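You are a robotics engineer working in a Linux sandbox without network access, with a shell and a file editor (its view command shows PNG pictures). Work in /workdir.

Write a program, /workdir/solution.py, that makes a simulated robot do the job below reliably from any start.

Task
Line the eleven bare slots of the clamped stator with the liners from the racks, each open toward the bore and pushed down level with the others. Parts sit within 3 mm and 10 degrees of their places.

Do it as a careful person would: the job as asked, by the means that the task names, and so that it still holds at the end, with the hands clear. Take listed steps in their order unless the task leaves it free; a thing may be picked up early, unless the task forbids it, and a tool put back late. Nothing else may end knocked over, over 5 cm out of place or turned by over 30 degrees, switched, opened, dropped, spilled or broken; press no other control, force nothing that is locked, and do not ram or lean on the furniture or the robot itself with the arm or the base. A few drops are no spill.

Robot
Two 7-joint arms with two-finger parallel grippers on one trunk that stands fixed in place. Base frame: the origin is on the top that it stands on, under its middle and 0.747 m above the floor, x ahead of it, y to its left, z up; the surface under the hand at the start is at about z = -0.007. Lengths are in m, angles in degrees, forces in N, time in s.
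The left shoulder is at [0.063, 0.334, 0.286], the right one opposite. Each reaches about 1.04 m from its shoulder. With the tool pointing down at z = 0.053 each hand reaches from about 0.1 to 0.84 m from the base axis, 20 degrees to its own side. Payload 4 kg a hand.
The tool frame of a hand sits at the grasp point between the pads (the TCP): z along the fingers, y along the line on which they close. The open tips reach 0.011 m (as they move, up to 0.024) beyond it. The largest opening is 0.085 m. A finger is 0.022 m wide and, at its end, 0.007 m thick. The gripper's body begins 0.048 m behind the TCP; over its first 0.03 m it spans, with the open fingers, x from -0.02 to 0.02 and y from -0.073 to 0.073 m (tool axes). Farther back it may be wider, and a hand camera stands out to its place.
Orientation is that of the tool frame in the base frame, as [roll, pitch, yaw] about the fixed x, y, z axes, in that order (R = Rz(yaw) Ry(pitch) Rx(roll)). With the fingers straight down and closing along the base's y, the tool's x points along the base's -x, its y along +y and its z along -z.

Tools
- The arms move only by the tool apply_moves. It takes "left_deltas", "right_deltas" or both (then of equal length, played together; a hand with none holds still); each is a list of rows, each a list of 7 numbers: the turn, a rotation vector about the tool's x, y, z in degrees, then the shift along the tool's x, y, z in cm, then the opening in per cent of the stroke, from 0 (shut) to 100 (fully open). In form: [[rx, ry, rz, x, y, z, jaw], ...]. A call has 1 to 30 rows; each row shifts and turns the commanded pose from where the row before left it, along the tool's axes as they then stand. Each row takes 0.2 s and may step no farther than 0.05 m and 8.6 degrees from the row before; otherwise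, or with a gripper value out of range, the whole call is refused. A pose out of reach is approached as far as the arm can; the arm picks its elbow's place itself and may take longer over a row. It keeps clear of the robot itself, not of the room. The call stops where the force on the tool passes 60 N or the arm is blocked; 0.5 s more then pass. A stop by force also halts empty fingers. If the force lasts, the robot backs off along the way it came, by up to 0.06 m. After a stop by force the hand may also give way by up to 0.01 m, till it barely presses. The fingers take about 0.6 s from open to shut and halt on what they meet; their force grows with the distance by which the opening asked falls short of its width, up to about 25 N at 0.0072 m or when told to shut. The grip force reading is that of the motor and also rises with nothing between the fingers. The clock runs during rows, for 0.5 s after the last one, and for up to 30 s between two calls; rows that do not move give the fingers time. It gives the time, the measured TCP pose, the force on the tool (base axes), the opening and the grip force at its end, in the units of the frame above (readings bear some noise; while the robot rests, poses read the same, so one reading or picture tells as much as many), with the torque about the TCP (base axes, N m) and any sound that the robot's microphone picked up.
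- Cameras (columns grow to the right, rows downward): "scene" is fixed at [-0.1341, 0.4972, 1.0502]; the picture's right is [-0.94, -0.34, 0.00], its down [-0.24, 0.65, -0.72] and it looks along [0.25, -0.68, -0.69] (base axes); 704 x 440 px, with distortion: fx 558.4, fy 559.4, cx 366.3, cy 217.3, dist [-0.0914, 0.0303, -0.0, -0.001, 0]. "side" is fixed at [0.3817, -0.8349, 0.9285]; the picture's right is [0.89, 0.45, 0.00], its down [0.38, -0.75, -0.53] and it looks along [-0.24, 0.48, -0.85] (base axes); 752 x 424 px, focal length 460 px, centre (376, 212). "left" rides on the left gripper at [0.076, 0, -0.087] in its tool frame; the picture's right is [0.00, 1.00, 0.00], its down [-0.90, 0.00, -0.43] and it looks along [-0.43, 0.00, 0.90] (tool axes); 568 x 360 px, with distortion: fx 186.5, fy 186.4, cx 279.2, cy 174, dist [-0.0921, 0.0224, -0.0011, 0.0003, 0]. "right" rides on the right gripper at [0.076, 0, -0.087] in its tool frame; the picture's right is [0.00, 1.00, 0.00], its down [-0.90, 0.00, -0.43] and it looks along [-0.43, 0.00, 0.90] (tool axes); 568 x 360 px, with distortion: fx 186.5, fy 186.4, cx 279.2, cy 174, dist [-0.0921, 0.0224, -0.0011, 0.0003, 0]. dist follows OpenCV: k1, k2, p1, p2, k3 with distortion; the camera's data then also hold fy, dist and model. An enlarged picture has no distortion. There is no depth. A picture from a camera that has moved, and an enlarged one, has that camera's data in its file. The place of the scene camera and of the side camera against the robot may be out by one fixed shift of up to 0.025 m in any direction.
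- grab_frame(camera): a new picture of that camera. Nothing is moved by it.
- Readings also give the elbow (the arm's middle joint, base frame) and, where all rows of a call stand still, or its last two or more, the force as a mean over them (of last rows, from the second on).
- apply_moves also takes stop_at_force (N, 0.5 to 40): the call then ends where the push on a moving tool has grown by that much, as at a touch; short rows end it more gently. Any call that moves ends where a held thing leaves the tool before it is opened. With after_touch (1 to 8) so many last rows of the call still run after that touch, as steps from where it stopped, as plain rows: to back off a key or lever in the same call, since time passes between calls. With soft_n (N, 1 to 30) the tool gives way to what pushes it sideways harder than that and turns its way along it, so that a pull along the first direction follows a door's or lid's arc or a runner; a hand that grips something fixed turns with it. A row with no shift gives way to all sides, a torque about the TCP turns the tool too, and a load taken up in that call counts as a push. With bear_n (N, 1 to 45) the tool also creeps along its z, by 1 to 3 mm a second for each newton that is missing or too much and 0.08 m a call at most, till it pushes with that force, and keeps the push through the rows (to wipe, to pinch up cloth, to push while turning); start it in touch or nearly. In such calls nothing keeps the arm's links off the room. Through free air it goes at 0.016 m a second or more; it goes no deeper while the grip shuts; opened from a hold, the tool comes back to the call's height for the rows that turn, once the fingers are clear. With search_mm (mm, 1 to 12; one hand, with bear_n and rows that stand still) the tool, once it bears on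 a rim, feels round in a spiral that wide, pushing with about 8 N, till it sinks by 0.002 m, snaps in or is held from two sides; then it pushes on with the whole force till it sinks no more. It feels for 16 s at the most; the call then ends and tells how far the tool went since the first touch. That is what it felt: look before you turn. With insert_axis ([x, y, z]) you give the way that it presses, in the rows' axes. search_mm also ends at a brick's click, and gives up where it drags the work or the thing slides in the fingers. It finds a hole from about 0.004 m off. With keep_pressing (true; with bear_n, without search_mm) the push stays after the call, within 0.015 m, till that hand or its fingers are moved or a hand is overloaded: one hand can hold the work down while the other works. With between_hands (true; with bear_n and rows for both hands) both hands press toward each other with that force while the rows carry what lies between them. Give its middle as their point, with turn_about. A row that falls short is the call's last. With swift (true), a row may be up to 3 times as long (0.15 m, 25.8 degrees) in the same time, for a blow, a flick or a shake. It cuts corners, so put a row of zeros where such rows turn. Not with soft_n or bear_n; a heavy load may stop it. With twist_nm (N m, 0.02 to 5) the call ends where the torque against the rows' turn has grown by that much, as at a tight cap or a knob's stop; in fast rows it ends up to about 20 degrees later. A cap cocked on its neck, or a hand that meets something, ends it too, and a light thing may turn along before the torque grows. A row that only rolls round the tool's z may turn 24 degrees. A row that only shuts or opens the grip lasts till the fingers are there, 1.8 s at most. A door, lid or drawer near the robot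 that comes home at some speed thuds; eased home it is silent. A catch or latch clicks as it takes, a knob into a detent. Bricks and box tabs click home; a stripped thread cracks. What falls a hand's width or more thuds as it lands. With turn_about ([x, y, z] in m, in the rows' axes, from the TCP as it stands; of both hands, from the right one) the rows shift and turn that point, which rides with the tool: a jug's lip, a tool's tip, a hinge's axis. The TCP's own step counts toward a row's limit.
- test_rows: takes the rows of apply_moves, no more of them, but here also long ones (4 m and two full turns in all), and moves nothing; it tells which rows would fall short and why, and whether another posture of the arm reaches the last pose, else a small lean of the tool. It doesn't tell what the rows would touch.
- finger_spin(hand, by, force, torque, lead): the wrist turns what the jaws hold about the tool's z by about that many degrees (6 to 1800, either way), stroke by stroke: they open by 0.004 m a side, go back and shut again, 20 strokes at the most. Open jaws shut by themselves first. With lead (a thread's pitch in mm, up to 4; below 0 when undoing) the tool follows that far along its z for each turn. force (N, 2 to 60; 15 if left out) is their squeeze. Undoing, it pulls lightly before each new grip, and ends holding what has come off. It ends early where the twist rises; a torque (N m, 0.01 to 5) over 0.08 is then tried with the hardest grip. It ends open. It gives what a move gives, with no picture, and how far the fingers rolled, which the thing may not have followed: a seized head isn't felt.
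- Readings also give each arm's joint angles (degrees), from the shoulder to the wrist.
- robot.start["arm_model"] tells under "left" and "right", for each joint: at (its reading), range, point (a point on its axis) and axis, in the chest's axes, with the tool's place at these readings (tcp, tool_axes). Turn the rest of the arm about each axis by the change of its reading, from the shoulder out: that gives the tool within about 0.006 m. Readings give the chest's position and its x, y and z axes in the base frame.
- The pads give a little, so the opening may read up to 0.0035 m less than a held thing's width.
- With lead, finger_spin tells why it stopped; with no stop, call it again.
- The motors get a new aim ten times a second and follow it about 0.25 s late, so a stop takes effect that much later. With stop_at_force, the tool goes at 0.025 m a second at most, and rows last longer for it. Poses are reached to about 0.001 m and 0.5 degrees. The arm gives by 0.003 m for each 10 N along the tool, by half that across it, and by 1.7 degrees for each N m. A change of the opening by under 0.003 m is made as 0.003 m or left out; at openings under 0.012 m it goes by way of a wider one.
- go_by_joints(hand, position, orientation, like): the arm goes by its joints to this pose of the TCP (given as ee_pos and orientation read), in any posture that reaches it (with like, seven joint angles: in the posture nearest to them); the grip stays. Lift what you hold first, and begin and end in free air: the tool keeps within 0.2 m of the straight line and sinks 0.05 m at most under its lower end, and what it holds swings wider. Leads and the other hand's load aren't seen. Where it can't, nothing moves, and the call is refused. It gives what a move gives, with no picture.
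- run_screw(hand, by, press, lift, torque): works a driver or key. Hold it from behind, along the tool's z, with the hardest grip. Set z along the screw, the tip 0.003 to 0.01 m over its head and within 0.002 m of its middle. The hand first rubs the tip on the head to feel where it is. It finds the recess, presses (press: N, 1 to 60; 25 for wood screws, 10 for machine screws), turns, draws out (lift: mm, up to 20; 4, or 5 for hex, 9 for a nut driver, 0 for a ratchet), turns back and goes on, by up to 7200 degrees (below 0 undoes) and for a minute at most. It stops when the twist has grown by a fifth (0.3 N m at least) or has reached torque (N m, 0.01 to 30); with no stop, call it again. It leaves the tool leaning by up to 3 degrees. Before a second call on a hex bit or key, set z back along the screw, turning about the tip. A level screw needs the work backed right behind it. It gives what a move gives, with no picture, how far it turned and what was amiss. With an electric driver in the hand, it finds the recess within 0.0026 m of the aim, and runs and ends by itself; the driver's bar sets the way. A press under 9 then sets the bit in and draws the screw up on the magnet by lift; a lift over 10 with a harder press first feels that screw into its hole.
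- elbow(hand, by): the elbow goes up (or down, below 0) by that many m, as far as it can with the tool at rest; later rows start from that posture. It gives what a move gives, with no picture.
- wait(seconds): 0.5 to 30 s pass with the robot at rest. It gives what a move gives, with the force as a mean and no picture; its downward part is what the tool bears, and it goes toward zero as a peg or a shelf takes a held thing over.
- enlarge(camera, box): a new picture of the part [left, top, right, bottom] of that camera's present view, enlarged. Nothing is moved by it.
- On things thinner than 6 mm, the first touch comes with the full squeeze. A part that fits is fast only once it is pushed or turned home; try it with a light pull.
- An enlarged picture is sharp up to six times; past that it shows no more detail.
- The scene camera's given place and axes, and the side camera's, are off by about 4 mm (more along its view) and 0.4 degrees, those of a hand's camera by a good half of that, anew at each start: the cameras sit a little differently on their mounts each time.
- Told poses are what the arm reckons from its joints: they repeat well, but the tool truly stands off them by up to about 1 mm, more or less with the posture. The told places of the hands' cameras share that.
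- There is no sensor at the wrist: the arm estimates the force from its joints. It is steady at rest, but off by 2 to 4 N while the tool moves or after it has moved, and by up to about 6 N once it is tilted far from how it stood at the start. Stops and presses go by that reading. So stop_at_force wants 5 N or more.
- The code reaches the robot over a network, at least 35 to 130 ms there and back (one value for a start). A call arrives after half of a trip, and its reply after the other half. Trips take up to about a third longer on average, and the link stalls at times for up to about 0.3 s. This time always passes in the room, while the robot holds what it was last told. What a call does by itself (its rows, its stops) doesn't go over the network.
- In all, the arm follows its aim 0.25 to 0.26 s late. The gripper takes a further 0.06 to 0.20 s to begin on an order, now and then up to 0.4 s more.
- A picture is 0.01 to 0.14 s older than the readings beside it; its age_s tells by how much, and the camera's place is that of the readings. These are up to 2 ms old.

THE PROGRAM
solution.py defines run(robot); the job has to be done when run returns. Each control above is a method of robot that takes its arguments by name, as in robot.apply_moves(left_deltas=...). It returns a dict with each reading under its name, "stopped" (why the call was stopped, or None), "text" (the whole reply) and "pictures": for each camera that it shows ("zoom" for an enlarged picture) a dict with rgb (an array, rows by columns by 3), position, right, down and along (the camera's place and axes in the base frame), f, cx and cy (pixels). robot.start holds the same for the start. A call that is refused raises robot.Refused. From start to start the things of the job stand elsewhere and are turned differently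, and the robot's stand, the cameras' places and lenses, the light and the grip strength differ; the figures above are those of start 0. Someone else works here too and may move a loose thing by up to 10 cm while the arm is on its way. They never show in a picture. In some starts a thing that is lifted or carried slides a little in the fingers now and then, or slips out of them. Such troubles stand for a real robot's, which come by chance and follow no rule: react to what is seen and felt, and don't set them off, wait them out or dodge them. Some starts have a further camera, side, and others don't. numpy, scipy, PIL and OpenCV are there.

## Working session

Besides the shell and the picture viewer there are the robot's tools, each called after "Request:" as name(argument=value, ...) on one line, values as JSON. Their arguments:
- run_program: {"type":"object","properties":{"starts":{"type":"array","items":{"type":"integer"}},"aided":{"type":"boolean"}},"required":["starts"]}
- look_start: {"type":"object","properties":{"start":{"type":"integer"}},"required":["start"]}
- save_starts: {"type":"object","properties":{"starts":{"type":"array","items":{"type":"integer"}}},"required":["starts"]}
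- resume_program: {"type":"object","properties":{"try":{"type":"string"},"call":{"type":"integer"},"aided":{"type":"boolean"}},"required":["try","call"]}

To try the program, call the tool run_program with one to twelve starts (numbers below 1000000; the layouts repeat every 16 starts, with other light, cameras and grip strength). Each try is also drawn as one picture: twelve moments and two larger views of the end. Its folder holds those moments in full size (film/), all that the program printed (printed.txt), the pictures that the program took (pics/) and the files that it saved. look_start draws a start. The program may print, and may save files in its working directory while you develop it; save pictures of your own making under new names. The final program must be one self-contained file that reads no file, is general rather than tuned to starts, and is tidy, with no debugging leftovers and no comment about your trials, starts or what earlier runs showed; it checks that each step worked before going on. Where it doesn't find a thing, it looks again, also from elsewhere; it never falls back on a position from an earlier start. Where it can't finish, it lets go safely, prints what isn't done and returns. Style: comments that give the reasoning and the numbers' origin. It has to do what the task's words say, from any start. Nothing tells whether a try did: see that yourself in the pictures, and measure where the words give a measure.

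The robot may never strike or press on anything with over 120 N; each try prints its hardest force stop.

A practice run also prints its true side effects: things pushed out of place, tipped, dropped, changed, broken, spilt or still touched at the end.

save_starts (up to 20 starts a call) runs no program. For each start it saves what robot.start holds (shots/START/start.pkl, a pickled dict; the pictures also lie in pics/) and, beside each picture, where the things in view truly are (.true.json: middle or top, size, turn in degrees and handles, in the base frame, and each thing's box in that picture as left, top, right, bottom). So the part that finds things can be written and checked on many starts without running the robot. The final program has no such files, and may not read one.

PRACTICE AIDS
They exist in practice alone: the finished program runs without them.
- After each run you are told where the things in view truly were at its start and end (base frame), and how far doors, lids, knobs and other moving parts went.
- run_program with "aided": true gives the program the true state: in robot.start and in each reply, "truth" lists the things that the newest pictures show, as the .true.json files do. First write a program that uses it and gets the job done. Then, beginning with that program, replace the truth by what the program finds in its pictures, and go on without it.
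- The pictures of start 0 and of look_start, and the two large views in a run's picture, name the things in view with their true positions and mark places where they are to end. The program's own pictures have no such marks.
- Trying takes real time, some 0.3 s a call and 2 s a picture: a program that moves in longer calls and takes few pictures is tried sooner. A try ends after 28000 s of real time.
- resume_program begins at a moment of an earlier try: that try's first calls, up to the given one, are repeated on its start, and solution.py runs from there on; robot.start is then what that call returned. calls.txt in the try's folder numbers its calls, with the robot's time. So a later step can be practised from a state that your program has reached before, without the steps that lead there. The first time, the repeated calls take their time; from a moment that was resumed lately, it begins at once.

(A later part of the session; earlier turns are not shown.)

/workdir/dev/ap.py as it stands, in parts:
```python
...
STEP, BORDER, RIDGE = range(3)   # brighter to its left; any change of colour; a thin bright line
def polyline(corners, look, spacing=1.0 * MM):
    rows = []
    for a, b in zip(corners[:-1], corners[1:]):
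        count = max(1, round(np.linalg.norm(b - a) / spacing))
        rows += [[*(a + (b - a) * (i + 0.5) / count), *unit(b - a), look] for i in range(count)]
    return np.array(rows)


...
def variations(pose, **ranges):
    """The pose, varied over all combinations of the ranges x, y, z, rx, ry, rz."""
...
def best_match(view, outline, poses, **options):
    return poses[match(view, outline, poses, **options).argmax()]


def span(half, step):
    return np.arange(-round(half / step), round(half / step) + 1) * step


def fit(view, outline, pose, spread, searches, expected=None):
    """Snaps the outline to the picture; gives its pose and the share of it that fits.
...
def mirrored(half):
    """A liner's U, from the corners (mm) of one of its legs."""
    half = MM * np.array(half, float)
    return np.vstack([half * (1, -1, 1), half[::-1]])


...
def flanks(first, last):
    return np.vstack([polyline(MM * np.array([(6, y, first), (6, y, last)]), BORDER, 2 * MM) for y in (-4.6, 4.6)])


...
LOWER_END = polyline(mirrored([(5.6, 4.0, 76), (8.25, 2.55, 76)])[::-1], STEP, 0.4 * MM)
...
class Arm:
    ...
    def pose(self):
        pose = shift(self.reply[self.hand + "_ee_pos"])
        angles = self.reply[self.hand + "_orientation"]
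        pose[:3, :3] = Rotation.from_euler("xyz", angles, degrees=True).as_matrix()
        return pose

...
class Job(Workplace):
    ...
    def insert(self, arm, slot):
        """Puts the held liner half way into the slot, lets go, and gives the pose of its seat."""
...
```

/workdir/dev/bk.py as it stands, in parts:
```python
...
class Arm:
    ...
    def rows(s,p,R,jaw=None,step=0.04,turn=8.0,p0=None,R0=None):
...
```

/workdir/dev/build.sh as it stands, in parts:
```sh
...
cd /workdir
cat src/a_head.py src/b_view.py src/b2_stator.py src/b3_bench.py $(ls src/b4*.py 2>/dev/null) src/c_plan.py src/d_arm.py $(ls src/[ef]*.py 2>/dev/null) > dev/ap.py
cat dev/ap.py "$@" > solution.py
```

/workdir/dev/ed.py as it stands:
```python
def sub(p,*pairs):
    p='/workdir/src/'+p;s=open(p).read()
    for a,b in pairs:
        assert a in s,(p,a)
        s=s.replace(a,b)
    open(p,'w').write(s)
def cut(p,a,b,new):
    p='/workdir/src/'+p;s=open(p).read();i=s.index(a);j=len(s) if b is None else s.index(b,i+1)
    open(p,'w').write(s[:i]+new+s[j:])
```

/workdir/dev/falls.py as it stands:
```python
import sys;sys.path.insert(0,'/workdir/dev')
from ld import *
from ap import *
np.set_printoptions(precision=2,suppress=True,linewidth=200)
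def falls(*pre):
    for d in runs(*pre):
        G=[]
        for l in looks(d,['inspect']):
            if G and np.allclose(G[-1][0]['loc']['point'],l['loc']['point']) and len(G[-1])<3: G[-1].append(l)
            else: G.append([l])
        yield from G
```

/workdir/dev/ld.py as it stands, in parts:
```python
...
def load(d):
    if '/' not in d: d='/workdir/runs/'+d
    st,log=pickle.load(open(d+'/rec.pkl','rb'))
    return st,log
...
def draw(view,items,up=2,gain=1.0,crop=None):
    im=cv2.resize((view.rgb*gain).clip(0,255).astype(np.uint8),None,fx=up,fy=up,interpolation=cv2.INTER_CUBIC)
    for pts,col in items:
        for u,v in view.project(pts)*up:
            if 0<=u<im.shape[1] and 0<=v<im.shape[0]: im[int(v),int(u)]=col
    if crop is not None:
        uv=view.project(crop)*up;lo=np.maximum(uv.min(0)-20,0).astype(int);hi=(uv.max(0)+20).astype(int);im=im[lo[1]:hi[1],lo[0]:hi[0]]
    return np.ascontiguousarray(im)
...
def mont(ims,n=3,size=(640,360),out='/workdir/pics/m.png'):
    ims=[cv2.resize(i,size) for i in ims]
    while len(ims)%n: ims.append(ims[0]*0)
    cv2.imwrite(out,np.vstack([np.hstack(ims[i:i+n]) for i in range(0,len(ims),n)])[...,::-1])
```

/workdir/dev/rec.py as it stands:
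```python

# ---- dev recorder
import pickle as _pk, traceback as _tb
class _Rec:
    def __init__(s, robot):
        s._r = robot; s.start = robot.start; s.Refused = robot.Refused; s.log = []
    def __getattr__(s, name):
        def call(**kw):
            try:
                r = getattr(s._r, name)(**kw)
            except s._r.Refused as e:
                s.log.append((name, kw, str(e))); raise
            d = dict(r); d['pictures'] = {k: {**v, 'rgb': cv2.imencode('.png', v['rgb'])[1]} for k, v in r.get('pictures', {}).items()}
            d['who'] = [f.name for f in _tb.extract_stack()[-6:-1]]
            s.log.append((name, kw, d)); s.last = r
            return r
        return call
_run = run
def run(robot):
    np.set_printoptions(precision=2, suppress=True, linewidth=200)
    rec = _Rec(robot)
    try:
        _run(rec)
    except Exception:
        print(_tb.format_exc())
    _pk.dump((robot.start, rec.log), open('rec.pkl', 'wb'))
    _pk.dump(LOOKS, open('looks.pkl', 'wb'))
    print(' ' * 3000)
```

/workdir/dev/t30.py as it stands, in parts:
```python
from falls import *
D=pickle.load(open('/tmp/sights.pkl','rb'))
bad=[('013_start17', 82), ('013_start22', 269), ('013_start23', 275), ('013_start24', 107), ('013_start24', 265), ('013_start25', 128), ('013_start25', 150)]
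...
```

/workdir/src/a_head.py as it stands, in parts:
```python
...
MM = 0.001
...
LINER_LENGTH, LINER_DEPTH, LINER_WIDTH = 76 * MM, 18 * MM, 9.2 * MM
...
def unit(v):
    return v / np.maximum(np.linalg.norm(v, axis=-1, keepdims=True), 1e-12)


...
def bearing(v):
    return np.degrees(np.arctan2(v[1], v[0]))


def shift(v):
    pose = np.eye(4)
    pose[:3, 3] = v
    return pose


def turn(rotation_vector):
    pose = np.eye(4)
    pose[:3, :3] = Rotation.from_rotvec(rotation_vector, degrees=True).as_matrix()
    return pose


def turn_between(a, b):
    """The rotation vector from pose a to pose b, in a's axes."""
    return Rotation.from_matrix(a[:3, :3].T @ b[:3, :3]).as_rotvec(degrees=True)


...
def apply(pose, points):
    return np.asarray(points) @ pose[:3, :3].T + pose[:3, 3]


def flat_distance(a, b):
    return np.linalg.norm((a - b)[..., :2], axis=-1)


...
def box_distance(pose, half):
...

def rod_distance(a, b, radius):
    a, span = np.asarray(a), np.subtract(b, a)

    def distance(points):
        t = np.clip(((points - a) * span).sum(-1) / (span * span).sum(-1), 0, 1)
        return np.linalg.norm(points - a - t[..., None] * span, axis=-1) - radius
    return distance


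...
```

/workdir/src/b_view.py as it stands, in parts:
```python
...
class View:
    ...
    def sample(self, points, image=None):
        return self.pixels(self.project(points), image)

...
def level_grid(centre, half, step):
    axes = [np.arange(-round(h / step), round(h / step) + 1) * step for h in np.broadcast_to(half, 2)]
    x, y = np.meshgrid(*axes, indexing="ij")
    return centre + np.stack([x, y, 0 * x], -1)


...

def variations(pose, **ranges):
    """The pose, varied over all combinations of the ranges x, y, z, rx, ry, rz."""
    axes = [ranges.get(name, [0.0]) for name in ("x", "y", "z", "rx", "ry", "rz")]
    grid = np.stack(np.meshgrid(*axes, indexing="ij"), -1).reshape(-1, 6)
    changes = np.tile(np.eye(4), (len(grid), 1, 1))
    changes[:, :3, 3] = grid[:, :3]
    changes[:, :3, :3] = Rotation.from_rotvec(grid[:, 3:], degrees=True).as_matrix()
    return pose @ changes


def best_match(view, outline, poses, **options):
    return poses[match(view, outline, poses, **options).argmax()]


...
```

View /workdir/pics/m.png

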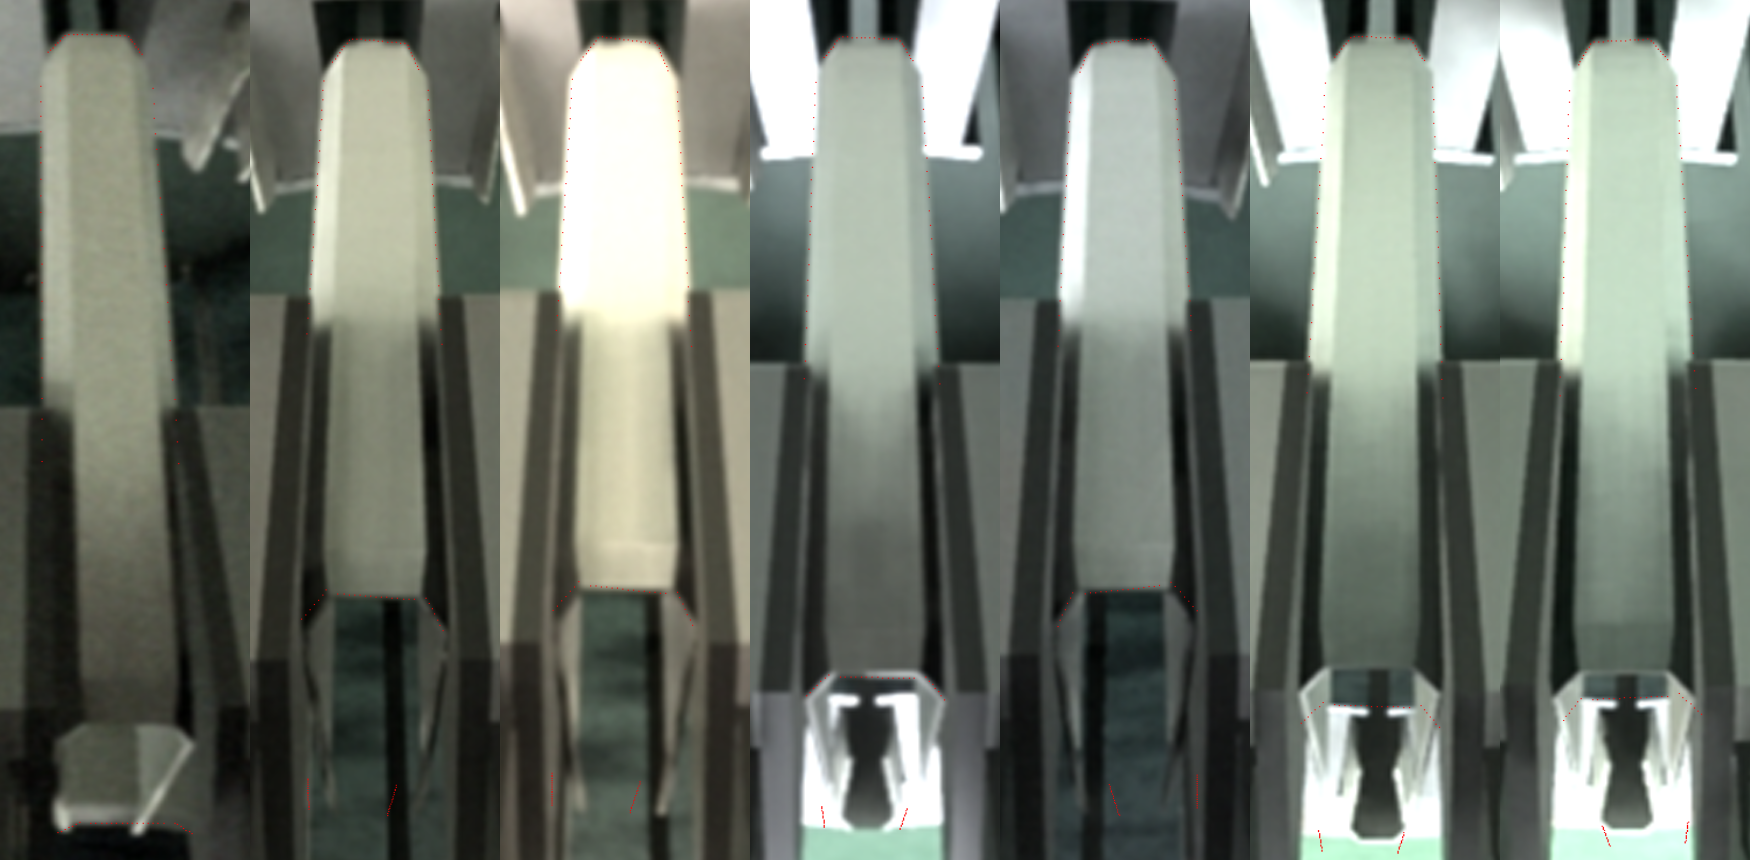

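```bash
cd /workdir && cat > dev/t29.py <<'E'
from falls import *
D=pickle.load(open('/tmp/sights.pkl','rb'))
def both(a,b,look,sp): return np.vstack([polyline(MM*np.array([a,b])*(1,s,1),look,sp*MM) for s in(-1,1)])
BACK=polyline(mirrored([(7.85, 2.2, 0)]), BORDER, 0.3 * MM)
TIPS=both((-8.2,2.26,0),(-5.7,2.54,0),RIDGE,.25)
CH=both((5.7,3.95,0),(8.2,2.6,0),BORDER,.4)
LEG=both((-5.7,2.54,0),(5.55,3.81,0),BORDER,.8)
LEGR=both((-5.7,2.54,0),(5.55,3.81,0),RIDGE,1.6)
FREE=lambda y:both((-9,y,2),(-9,y,12),BORDER,.8)
base=[TIPS,CH,BACK,LOWER_END,flanks(28,72)]
OUT={'leg':np.vstack(base+[LEG]),'f2.4':np.vstack(base+[FREE(2.4)]),'f2.6':np.vstack(base+[FREE(2.6)]),'all':np.vstack(base+[LEG,FREE(2.5)]),'all+':np.vstack(base+[LEG,LEGR,FREE(2.5)])}
pinch=MM*np.array([5.8,0,12])
def one(i):
    l=D[i];v=l['view'];v.rgb=v.rgb.astype(np.float32);out=[]
    expected=l['nominal']@shift(pinch)
    o=OUT['all']-np.r_[pinch,0,0,0,0]
    g0=best_match(v,o[::2],variations(expected,z=span(8*MM,.4*MM),ry=span(8,.25),rz=span(5,5)),reach=2,full=.3)
    g0=g0@turn(-turn_between(expected,g0)[2]*Z)
    for name,O in OUT.items():
        o=O-np.r_[pinch,0,0,0,0]
        g=best_match(v,o,variations(g0,y=span(.8*MM,.2*MM),rx=span(.9,.3),rz=span(10,1)),reach=1.5,full=.15)
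        F,s=fit(v,o,g,(.6,.5,.6,.7,1,5),(.6,.4),expected);F=F@shift(-pinch)
        e=(l['t']['centre']-apply(F,.038*Z))@F[:3,:3]*1e3
        out.append([*e,(l['t']['yaw']+90-bearing(F[:,0])+180)%360-180,s])
    v.rgb=None
    return out
from multiprocessing import Pool
R=np.array(Pool(2).map(one,range(len(D))))
tw=np.array([abs(l['twist'])>3 for l in D]);first=np.array([l['first'] for l in D])
for j,k in enumerate(OUT):
    r=R[:,j];print(k)
    for n,m in(('twisted',tw&~first),('plain',~tw&~first),('first',first)):print('  ',n,m.sum(),'mean',r[m].mean(0),'sd',r[m].std(0),'max',abs(r[m]).max(0),'minshare',r[m,4].min().round(2))
    print('   bad',[(l['run'],l['i'],x.round(1)[2:]) for l,x in zip(D,r) if not l['first'] and (abs(x[3])>2 or abs(x[2])>2.5)])
E
time OMP_NUM_THREADS=1 python dev/t29.py | sed 's/array//g'
```

```text
leg
   twisted 17 mean [ 0.53  0.   -0.74  0.33  0.73] sd [0.55 0.38 0.64 1.09 0.05] max [1.56 0.75 2.28 4.22 0.82] minshare 0.65
   plain 123 mean [0.08 0.07 0.15 0.14 0.78] sd [0.5  0.53 0.46 0.97 0.05] max [1.32 1.34 1.71 6.74 0.91] minshare 0.63
   first 134 mean [ 0.27  0.03 -0.04 -0.13  0.67] sd [0.57 0.5  0.68 1.66 0.07] max [2.4  1.36 4.36 5.87 0.86] minshare 0.49
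   bad [('013_start25', 128, ([1.7, 6.7, 0.6])), ('013_start25', 150, ([-0.2, -4.7,  0.7])), ('014_start8', 34, ([-0.5,  4.2,  0.7]))]
f2.4
   twisted 17 mean [ 0.53 -0.04 -0.74  0.04  0.76] sd [0.5  0.37 0.59 0.71 0.06] max [1.43 0.75 2.14 1.29 0.87] minshare 0.6
   plain 123 mean [0.05 0.08 0.2  0.16 0.75] sd [0.5  0.54 0.48 1.47 0.05] max [1.34 1.42 1.71 9.23 0.85] minshare 0.6
   first 134 mean [0.21 0.08 0.08 0.35 0.65] sd [0.58 0.61 0.67 3.47 0.07] max [ 2.33  1.6   4.21 10.7   0.87] minshare 0.42
   bad [('013_start16', 271, ([0. , 9.2, 0.6])), ('013_start19', 271, ([1.5, 7. , 0.6])), ('013_start24', 107, ([0.4, 3.1, 0.7])), ('013_start24', 131, ([ 0.7, -5.5,  0.6])), ('013_start25', 128, ([ 1.7, -6.7,  0.7]))]
f2.6
   twisted 17 mean [ 0.52 -0.05 -0.73 -0.11  0.82] sd [0.5  0.38 0.58 0.61 0.05] max [1.42 0.73 2.12 1.37 0.88] minshare 0.67
   plain 123 mean [0.05 0.08 0.19 0.15 0.79] sd [0.51 0.53 0.47 1.59 0.05] max [1.33 1.38 1.66 7.58 0.92] minshare 0.66
   first 134 mean [ 0.21  0.03  0.07 -0.15  0.66] sd [0.57 0.59 0.68 3.09 0.08] max [2.26 1.87 4.41 8.83 0.9 ] minshare 0.43
   bad [('013_start19', 271, ([1.5, 7.6, 0.7])), ('013_start22', 269, ([-0.3,  6.9,  0.7])), ('013_start23', 284, ([0.4, 6.3, 0.7])), ('013_start24', 107, ([0.4, 3.4, 0.7])), ('013_start24', 131, ([ 0.7, -5.6,  0.7])), ('013_start25', 128, ([ 1.7, -6.4,  0.7])), ('013_start25', 150, ([-0.3,  6.8,  0.8]))]
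all
   twisted 17 mean [ 0.56 -0.01 -0.82  0.21  0.69] sd [0.55 0.36 0.64 0.64 0.05] max [1.58 0.77 2.37 2.08 0.79] minshare 0.59
   plain 123 mean [ 0.06  0.05  0.18 -0.02  0.73] sd [0.5  0.56 0.47 1.36 0.04] max [1.32 1.44 1.7  6.47 0.83] minshare 0.61
   first 134 mean [0.24 0.05 0.   0.02 0.62] sd [0.58 0.5  0.68 2.23 0.06] max [2.42 1.31 4.35 6.54 0.76] minshare 0.48
   bad [('013_start24', 35, ([ 0.5, -6.3,  0.7])), ('013_start24', 131, ([ 0.9, -5.9,  0.6])), ('013_start24', 153, ([0.6, 5.7, 0.7])), ('013_start25', 128, ([ 1.7, -6.5,  0.6])), ('013_start25', 150, ([-0.2, -5.7,  0.7])), ('014_start8', 34, ([-0.5,  2.1,  0.7]))]
all+
   twisted 17 mean [ 0.55 -0.02 -0.78  0.13  0.69] sd [0.54 0.36 0.62 0.73 0.05] max [1.54 0.76 2.28 2.22 0.76] minshare 0.57
   plain 123 mean [ 0.08  0.06  0.13 -0.03  0.69] sd [0.5  0.54 0.46 1.47 0.04] max [1.36 1.44 1.68 8.29 0.78] minshare 0.59
   first 134 mean [ 0.25  0.04 -0.02 -0.02  0.58] sd [0.59 0.5  0.68 2.4  0.06] max [2.4  1.31 4.34 7.33 0.77] minshare 0.44
   bad [('013_start22', 269, ([-0.1,  8.3,  0.6])), ('013_start24', 35, ([ 0.5, -6.2,  0.6])), ('013_start24', 107, ([0.5, 3.3, 0.6])), ('013_start24', 131, ([ 0.8, -5.9,  0.6])), ('013_start25', 128, ([ 1.7, -6.5,  0.6])), ('013_start25', 150, ([-0.2, -5.7,  0.6])), ('014_start8', 34, ([-0.5,  2.2,  0.6]))]
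real	1m47.626s
user	3m4.089s
sys	0m25.753s
```

```bash
cd /workdir && cat > dev/t25.py <<'E'
from falls import *
G=list(falls('014'))
for g in G:
    for l in g: l['view'].rgb=l['view'].rgb.astype(np.float16);del l['truth']
pickle.dump(G,open('/tmp/falls.pkl','wb'))
ims=[]
for k in(1,12,20,30):
    for l in G[k]: l['view'].rgb=l['view'].rgb.astype(np.float32);ims.append(draw(l['view'],[],1,1.3))
mont(ims,3,(640,402))
E
python dev/t25.py
```

```text
(no output)
```

View /workdir/pics/m.png

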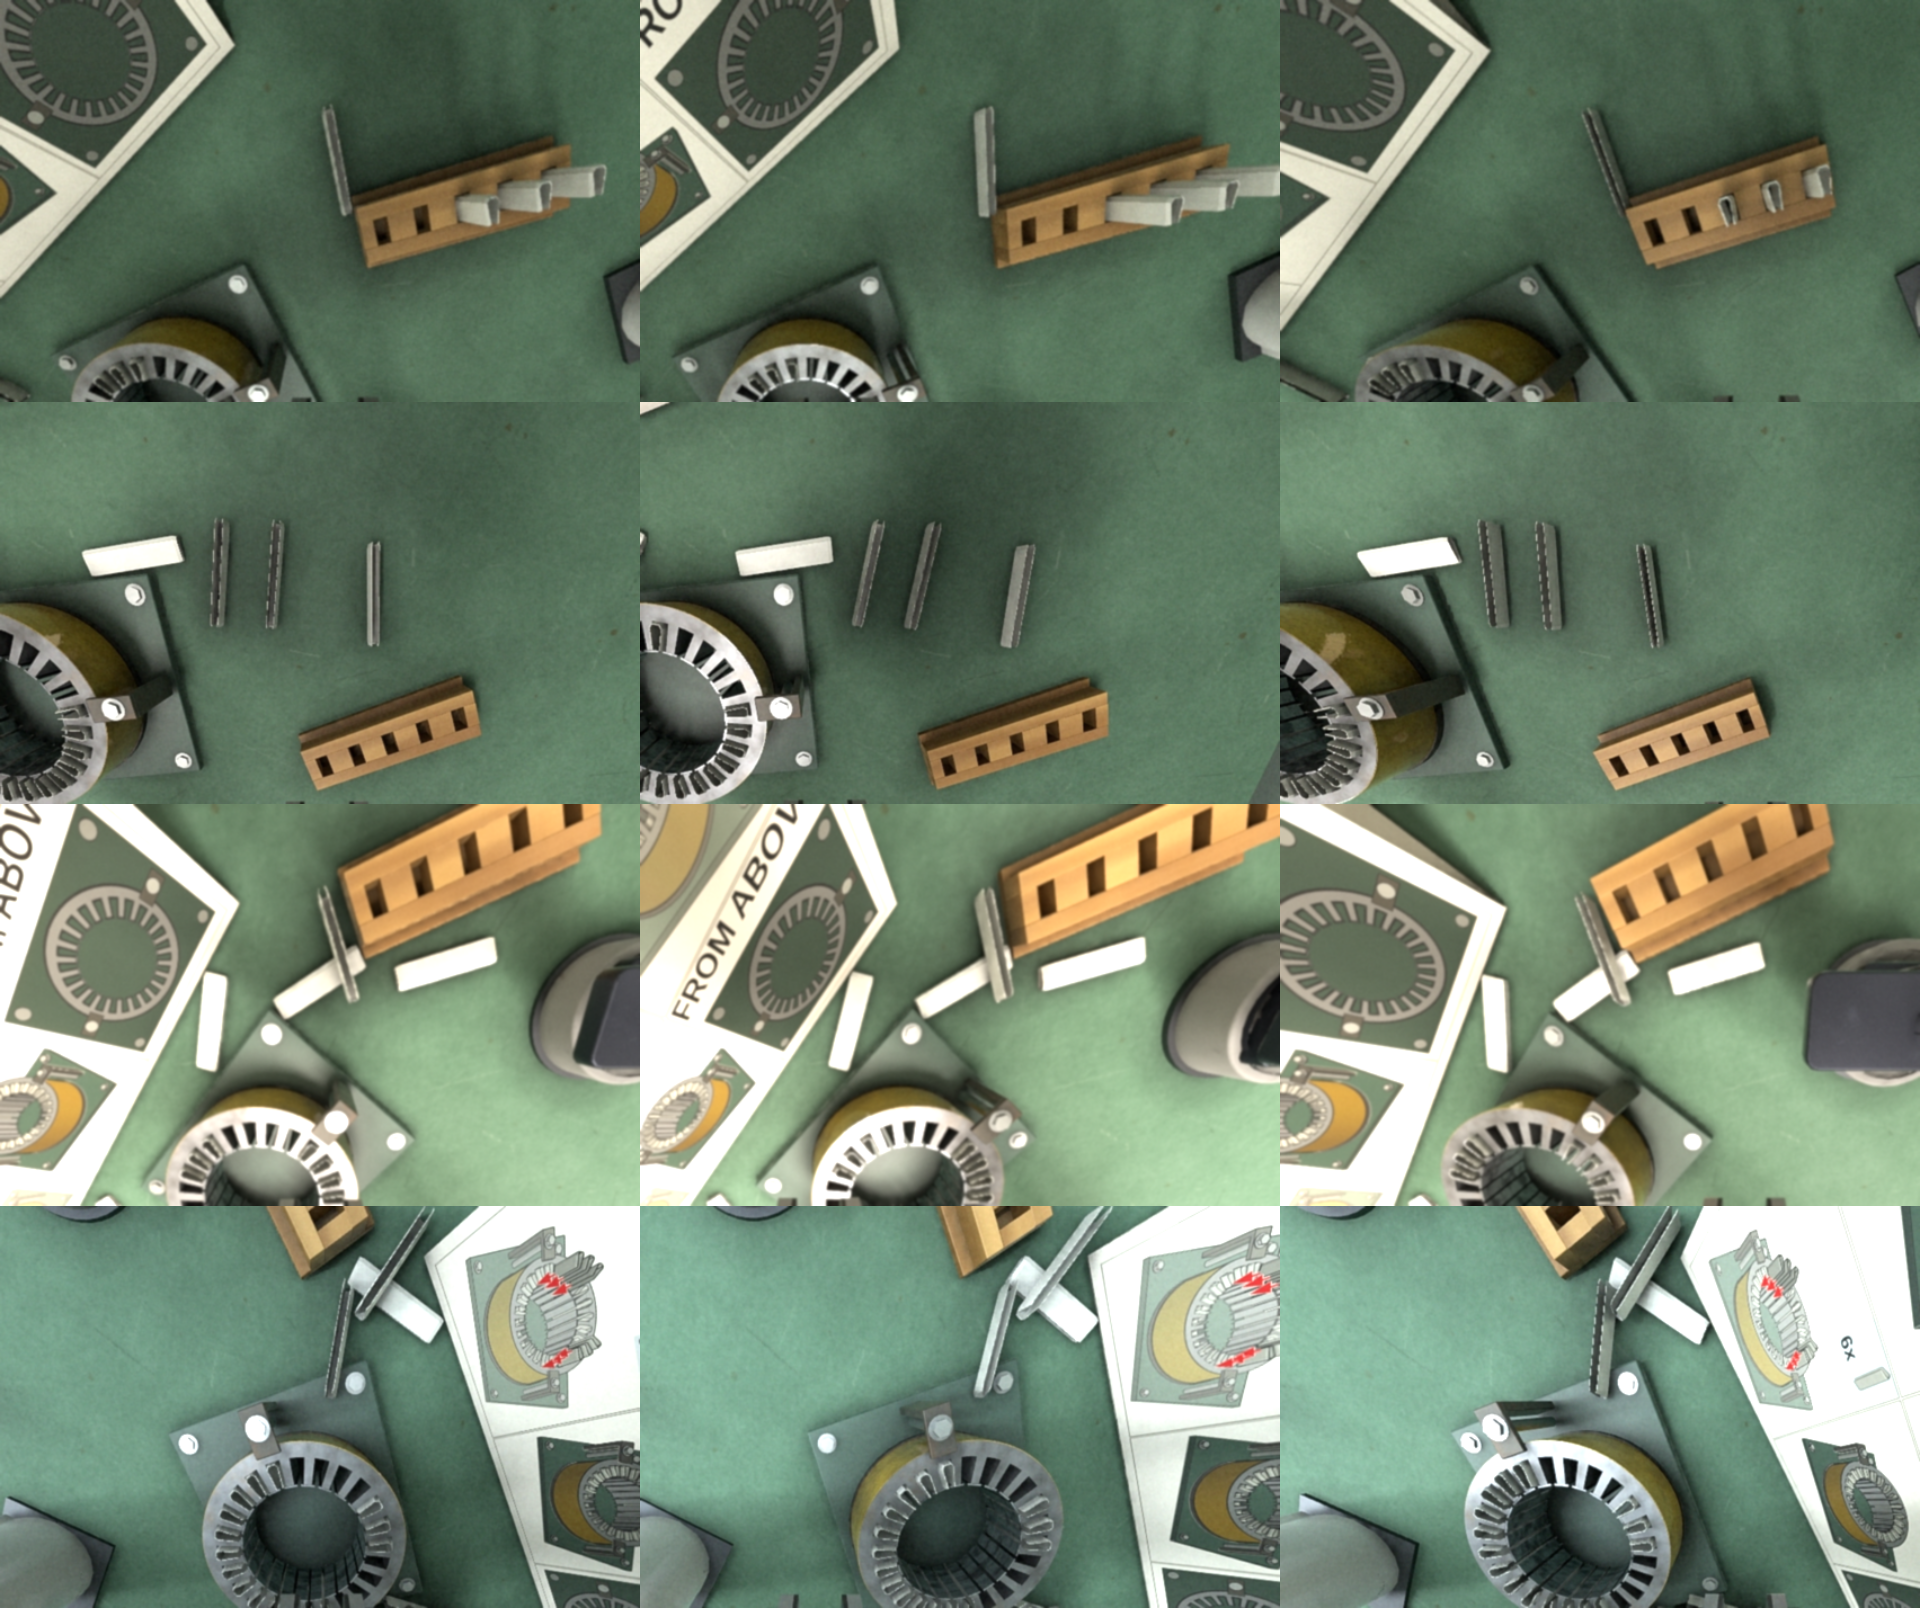

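```bash
cd /workdir && cat > src/b5_stray.py <<'E'
# ---------------------------------------------------------------- a fallen liner

def greyness(rgb, white):
    """1 for a liner's white, lit or in shade; 0 for green, wood and black."""
    red, green, blue = np.moveaxis(np.nan_to_num(rgb) / white + 1, -1, 0)
    tint = np.maximum(np.abs(red / green - 1.02), (1 - blue / green) / 2)
    return np.clip((0.17 - tint) / 0.1, 0, 1) * np.clip(green / 20 - 1, 0, 1)


def silhouette_match(view, poses, white):
    """How well the picture shows a grey bar with a liner's silhouette; these poses are of its middle."""
    section = MM * np.array([(x * a, y * b, 0) for x, y in ((9, 2.7), (5, 4.5)) for a in (-1, 1) for b in (-1, 1)])
    middle, axis = poses[:, None, :3, 3], poses[:, None, :3, 2]
    corners = section @ poses[:, :3, :3].transpose(0, 2, 1)
    ray = unit(middle - view.pose[:3, 3])
    across = unit(np.cross(axis, ray))
    along = np.cross(ray, across)

    def outermost(direction):
        return np.take_along_axis(corners, (corners * direction).sum(-1, keepdims=True).argmax(1, keepdims=True), 1)

    def edge(points, outward):
        """Grey within and another colour without, both close to the edge and 3 mm from it."""
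        reach = MM * np.array([0.8, 3])[:, None, None, None] * outward
        inner, outer = view.sample(points - reach), view.sample(points + reach)
        grey = greyness(inner, white)
        brighter = np.nan_to_num((inner - outer).mean(-1) / (inner.mean(-1) + 30))
        return np.maximum(grey - greyness(outer, white), grey * np.tanh(4 * brighter)).clip(0).mean((0, 2))

    stations = np.linspace(-0.45, 0.45, 7)[:, None] * LINER_LENGTH * axis
    sides = [edge(middle + stations + outermost(s * across), s * across) for s in (-1, 1)]
    ends = [edge(middle + s * LINER_LENGTH / 2 * axis + 0.7 * outermost(s * along)
                 + np.array([[-0.4], [0.4]]) * outermost(across), s * along) for s in (-1, 1)]
    return np.sqrt(np.prod(sides, 0)) * 0.7 + np.mean(ends, 0) * 0.3


def spot_stray(views, centre, half, white, gap):
    """The likeliest liner, lying any way, outside the known things: (score, pose of its middle).

    gap gives a point's distance from those things. Many guesses each climb toward a better
    match by random steps, which shrink as the guesses are thinned out.
    """
    def score(poses):
        each = np.mean([silhouette_match(view, poses, white) for view in views], 0)
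        spine = poses[:, None, :3, 3] + MM * np.array([[-30], [0], [30]]) * poses[:, None, :3, 2]
        return each * (gap(spine).min(1) > 0)

    random = np.random.default_rng(0)
    points = np.vstack([level_grid(centre + height * Z, half, 3 * MM).reshape(-1, 3)
                        for height in np.arange(4 * MM, 0.1, 4 * MM)])
    grey = np.mean([greyness(view.sample(points), white) for view in views], 0)
    points = points[(grey > 0.6) & (gap(points) > 2 * MM)]
    if not len(points):
        return 0, None
    poses = np.tile(np.eye(4), (30000, 1, 1))
    # What has fallen is most likely low and level.
    weight = 1 / (points[:, 2] - centre[2] + 0.01) ** 2
    poses[:, :3, 3] = random.choice(points, len(poses), p=weight / weight.sum())
    angles = random.uniform(0, 360, (len(poses), 3))
    angles[:, 1] = 90 + 8 * random.standard_cauchy(len(poses))
    poses[:, :3, :3] = Rotation.from_euler("ZYZ", angles, degrees=True).as_matrix()
    scores = np.concatenate([score(some) for some in np.split(poses, 10)])
    for count, step in zip(np.geomspace(300, 3, 36).astype(int), np.geomspace(4, 0.15, 36)):
        best = np.argsort(-scores)[:count]
        steps = step * random.normal(size=(count, 1500 // count, 6)) * (MM, MM, 2 * MM, 2, 2, 10)
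        steps[:, 0] = 0
        trials = poses[best, None] @ motions(steps.reshape(-1, 6)).reshape(count, -1, 4, 4)
        results = score(trials.reshape(-1, 4, 4)).reshape(count, -1)
        poses, scores = trials[np.arange(count), results.argmax(1)], results.max(1)
    return scores.max(), poses[scores.argmax()]


E
cat > /tmp/e.py <<'E'
import sys;sys.path.insert(0,'dev')
from ed import *
cut('b_view.py','def variations','def best_match','''def motions(rows):
    """The poses for rows of a shift and a rotation vector."""
    poses = np.tile(np.eye(4), (len(rows), 1, 1))
    poses[:, :3, 3] = rows[:, :3]
    poses[:, :3, :3] = Rotation.from_rotvec(rows[:, 3:], degrees=True).as_matrix()
    return poses


def variations(pose, **ranges):
    """The pose, varied over all combinations of the ranges x, y, z, rx, ry, rz."""
    axes = [ranges.get(name, [0.0]) for name in ("x", "y", "z", "rx", "ry", "rz")]
    return pose @ motions(np.stack(np.meshgrid(*axes, indexing="ij"), -1).reshape(-1, 6))


''')
sub('a_head.py',('def rod_distance','''def ring_distance(pose, inner, outer, height):
    """An upright tube that reaches that far above and below the pose."""
    section = box_distance(shift((inner + outer) / 2 * X), ((outer - inner) / 2, 1, height))
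    return lambda points: section(flat_distance(points, pose[:3, 3])[..., None] * X + (points - pose[:3, 3]) * Z)


def rod_distance'''))
E
python /tmp/e.py; sed -i 's#src/b4\*.py#src/b[45]*.py#' dev/build.sh; dev/build.sh dev/tr.py dev/rec.py
cat > dev/t31.py <<'E'
from falls import *
G=pickle.load(open('/tmp/falls.pkl','rb'))
ims=[]
def wire(P,h,z0,z1):
    c=np.array([(1,1,0),(1,-1,0),(-1,-1,0),(-1,1,0),(1,1,0)])*np.r_[h,0]
    return apply(P,np.vstack([polyline(c+z*Z,0)[:,:3] for z in(z0,z1)]))
for k,j in((12,2),(30,1),(8,2),(31,0)):
    l=G[k][j];v=l['view'];v.rgb=v.rgb.astype(np.float32);J=l['job'];B=J['bench']
    its=[(wire(B,(.095,.11),0,.012),(255,0,0))]+[(wire(B@shift(s*.089*Y),(.009,.017),.012,.088),(255,255,0)) for s in(-1,1)]+[(wire(r,(.03,.096),0,.03),(0,255,255)) for r in J['racks']]+[(wire(J['leaflet']@shift(.1*X),(.1,.21),0,0),(255,0,255))]
    ims.append(draw(v,its,1.6,1.2))
    ims.append(cv2.cvtColor((greyness(v.rgb,J['white'])*255).astype(np.uint8),cv2.COLOR_GRAY2RGB))
mont(ims,2,(800,503))
E
python dev/t31.py
```

```text
Traceback (most recent call last):
  File "/workdir/dev/t31.py", line 8, in <module>
    l=G[k][j];v=l['view'];v.rgb=v.rgb.astype(np.float32);J=l['job'];B=J['bench']
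      ~~~~^^^
IndexError: list index out of range
```

View /workdir/pics/m.png

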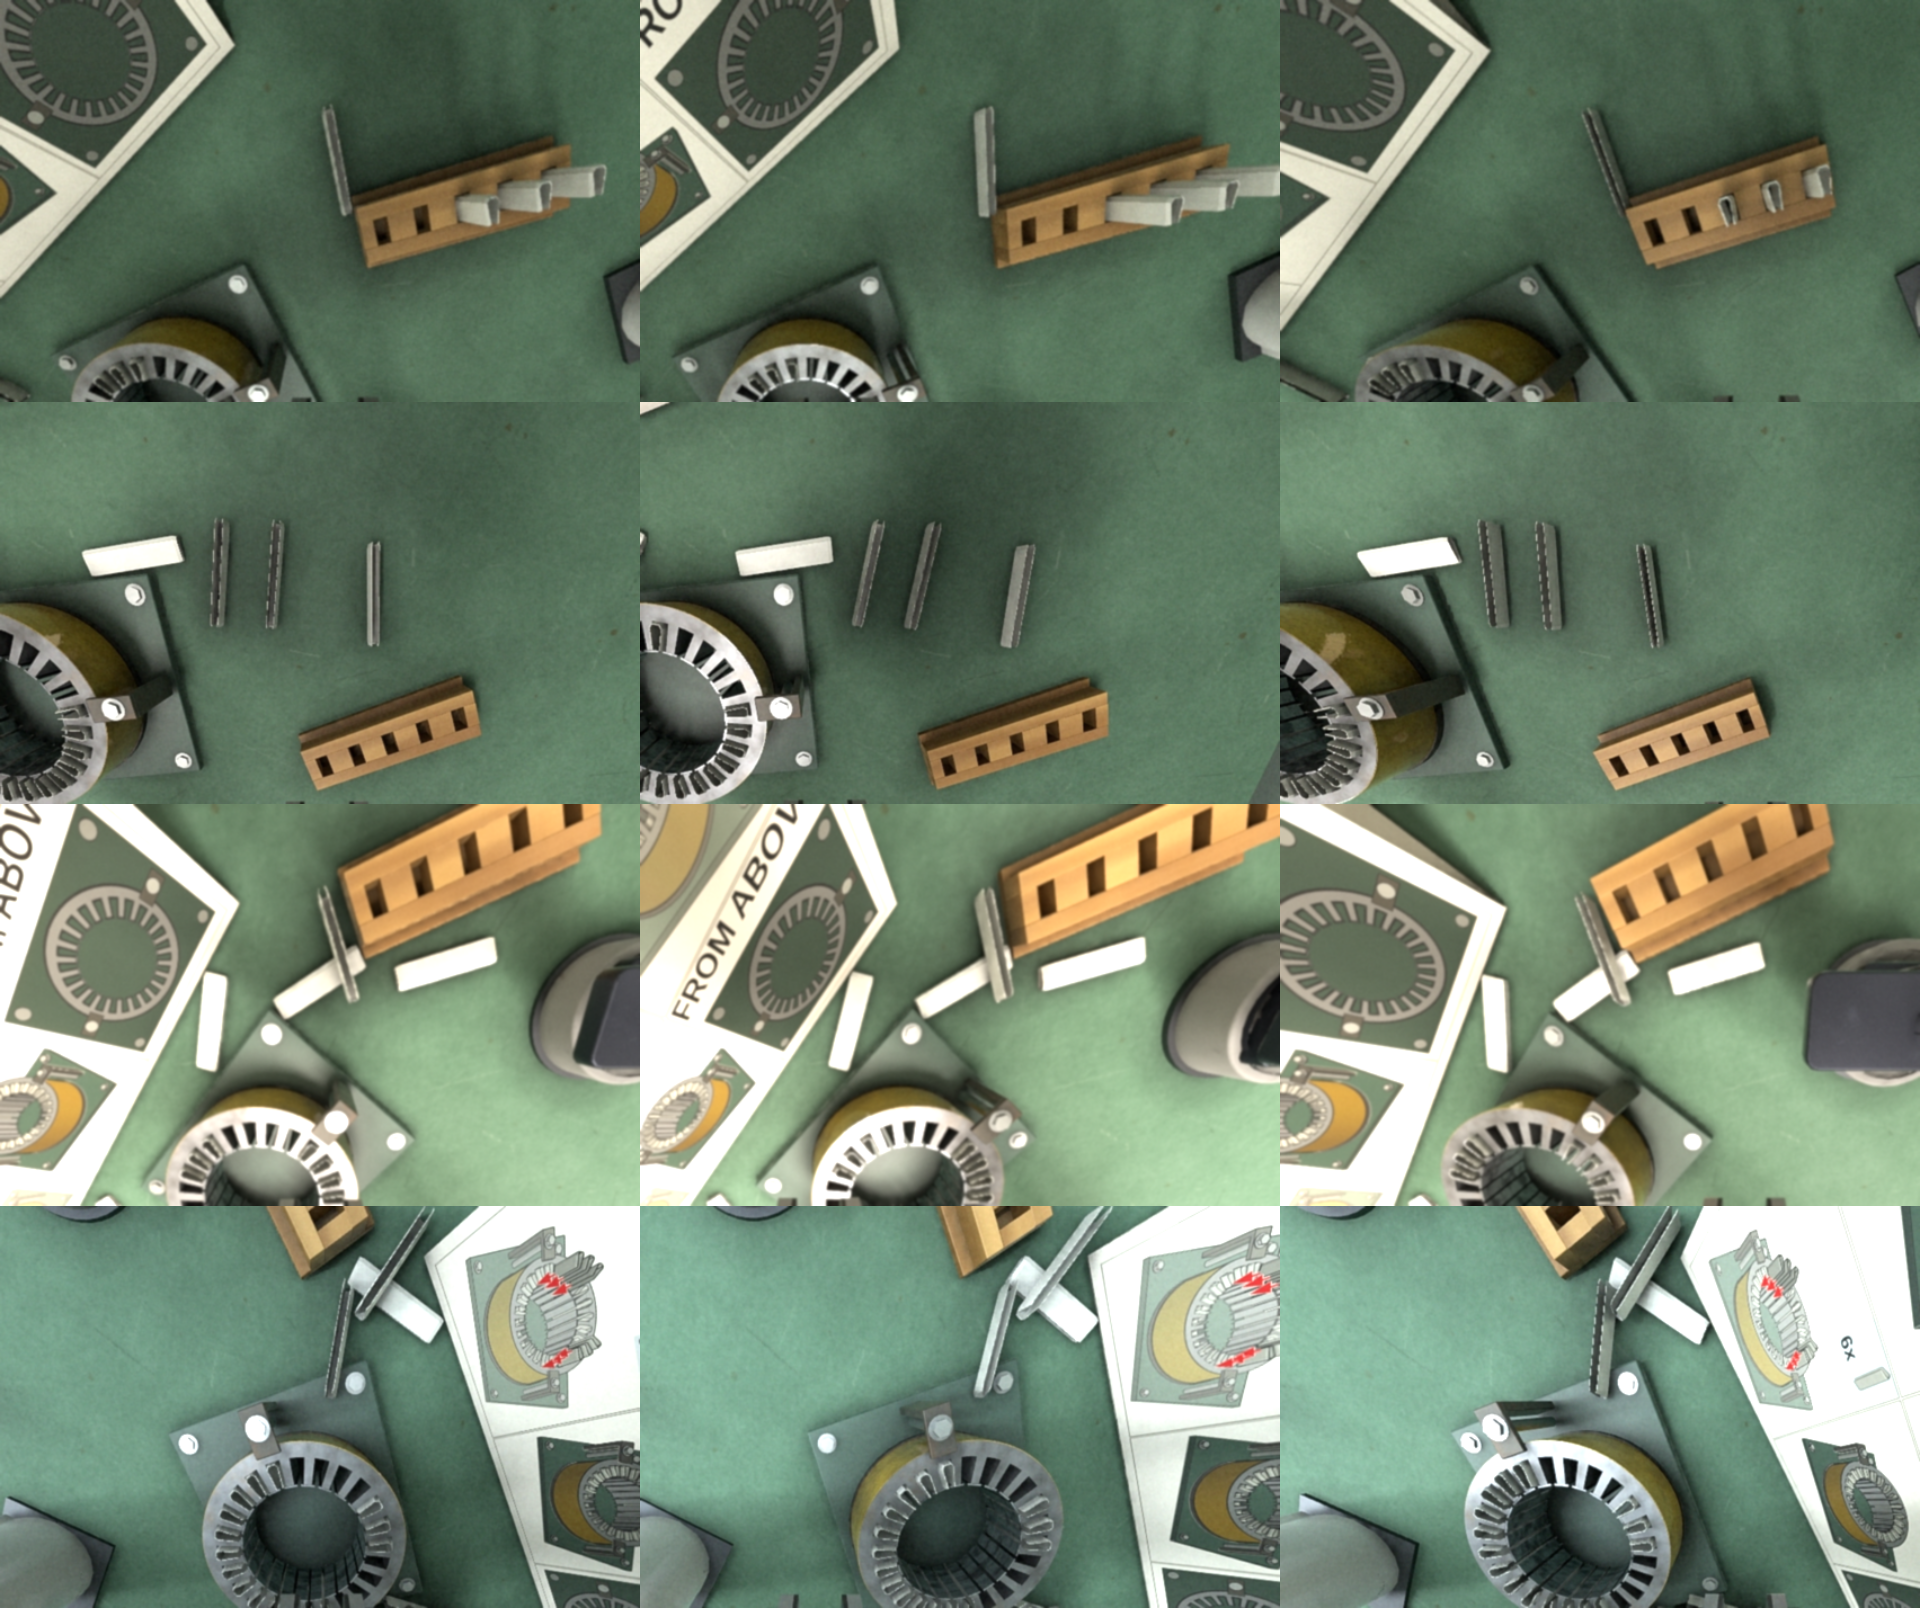

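```bash
cd /workdir && sed -i 's/(8,2)/(20,1)/; s/(800,503)/(640,402)/; s/its,1.6/its,1.127/' dev/t31.py && python dev/t31.py
```

```text
(no output)
```

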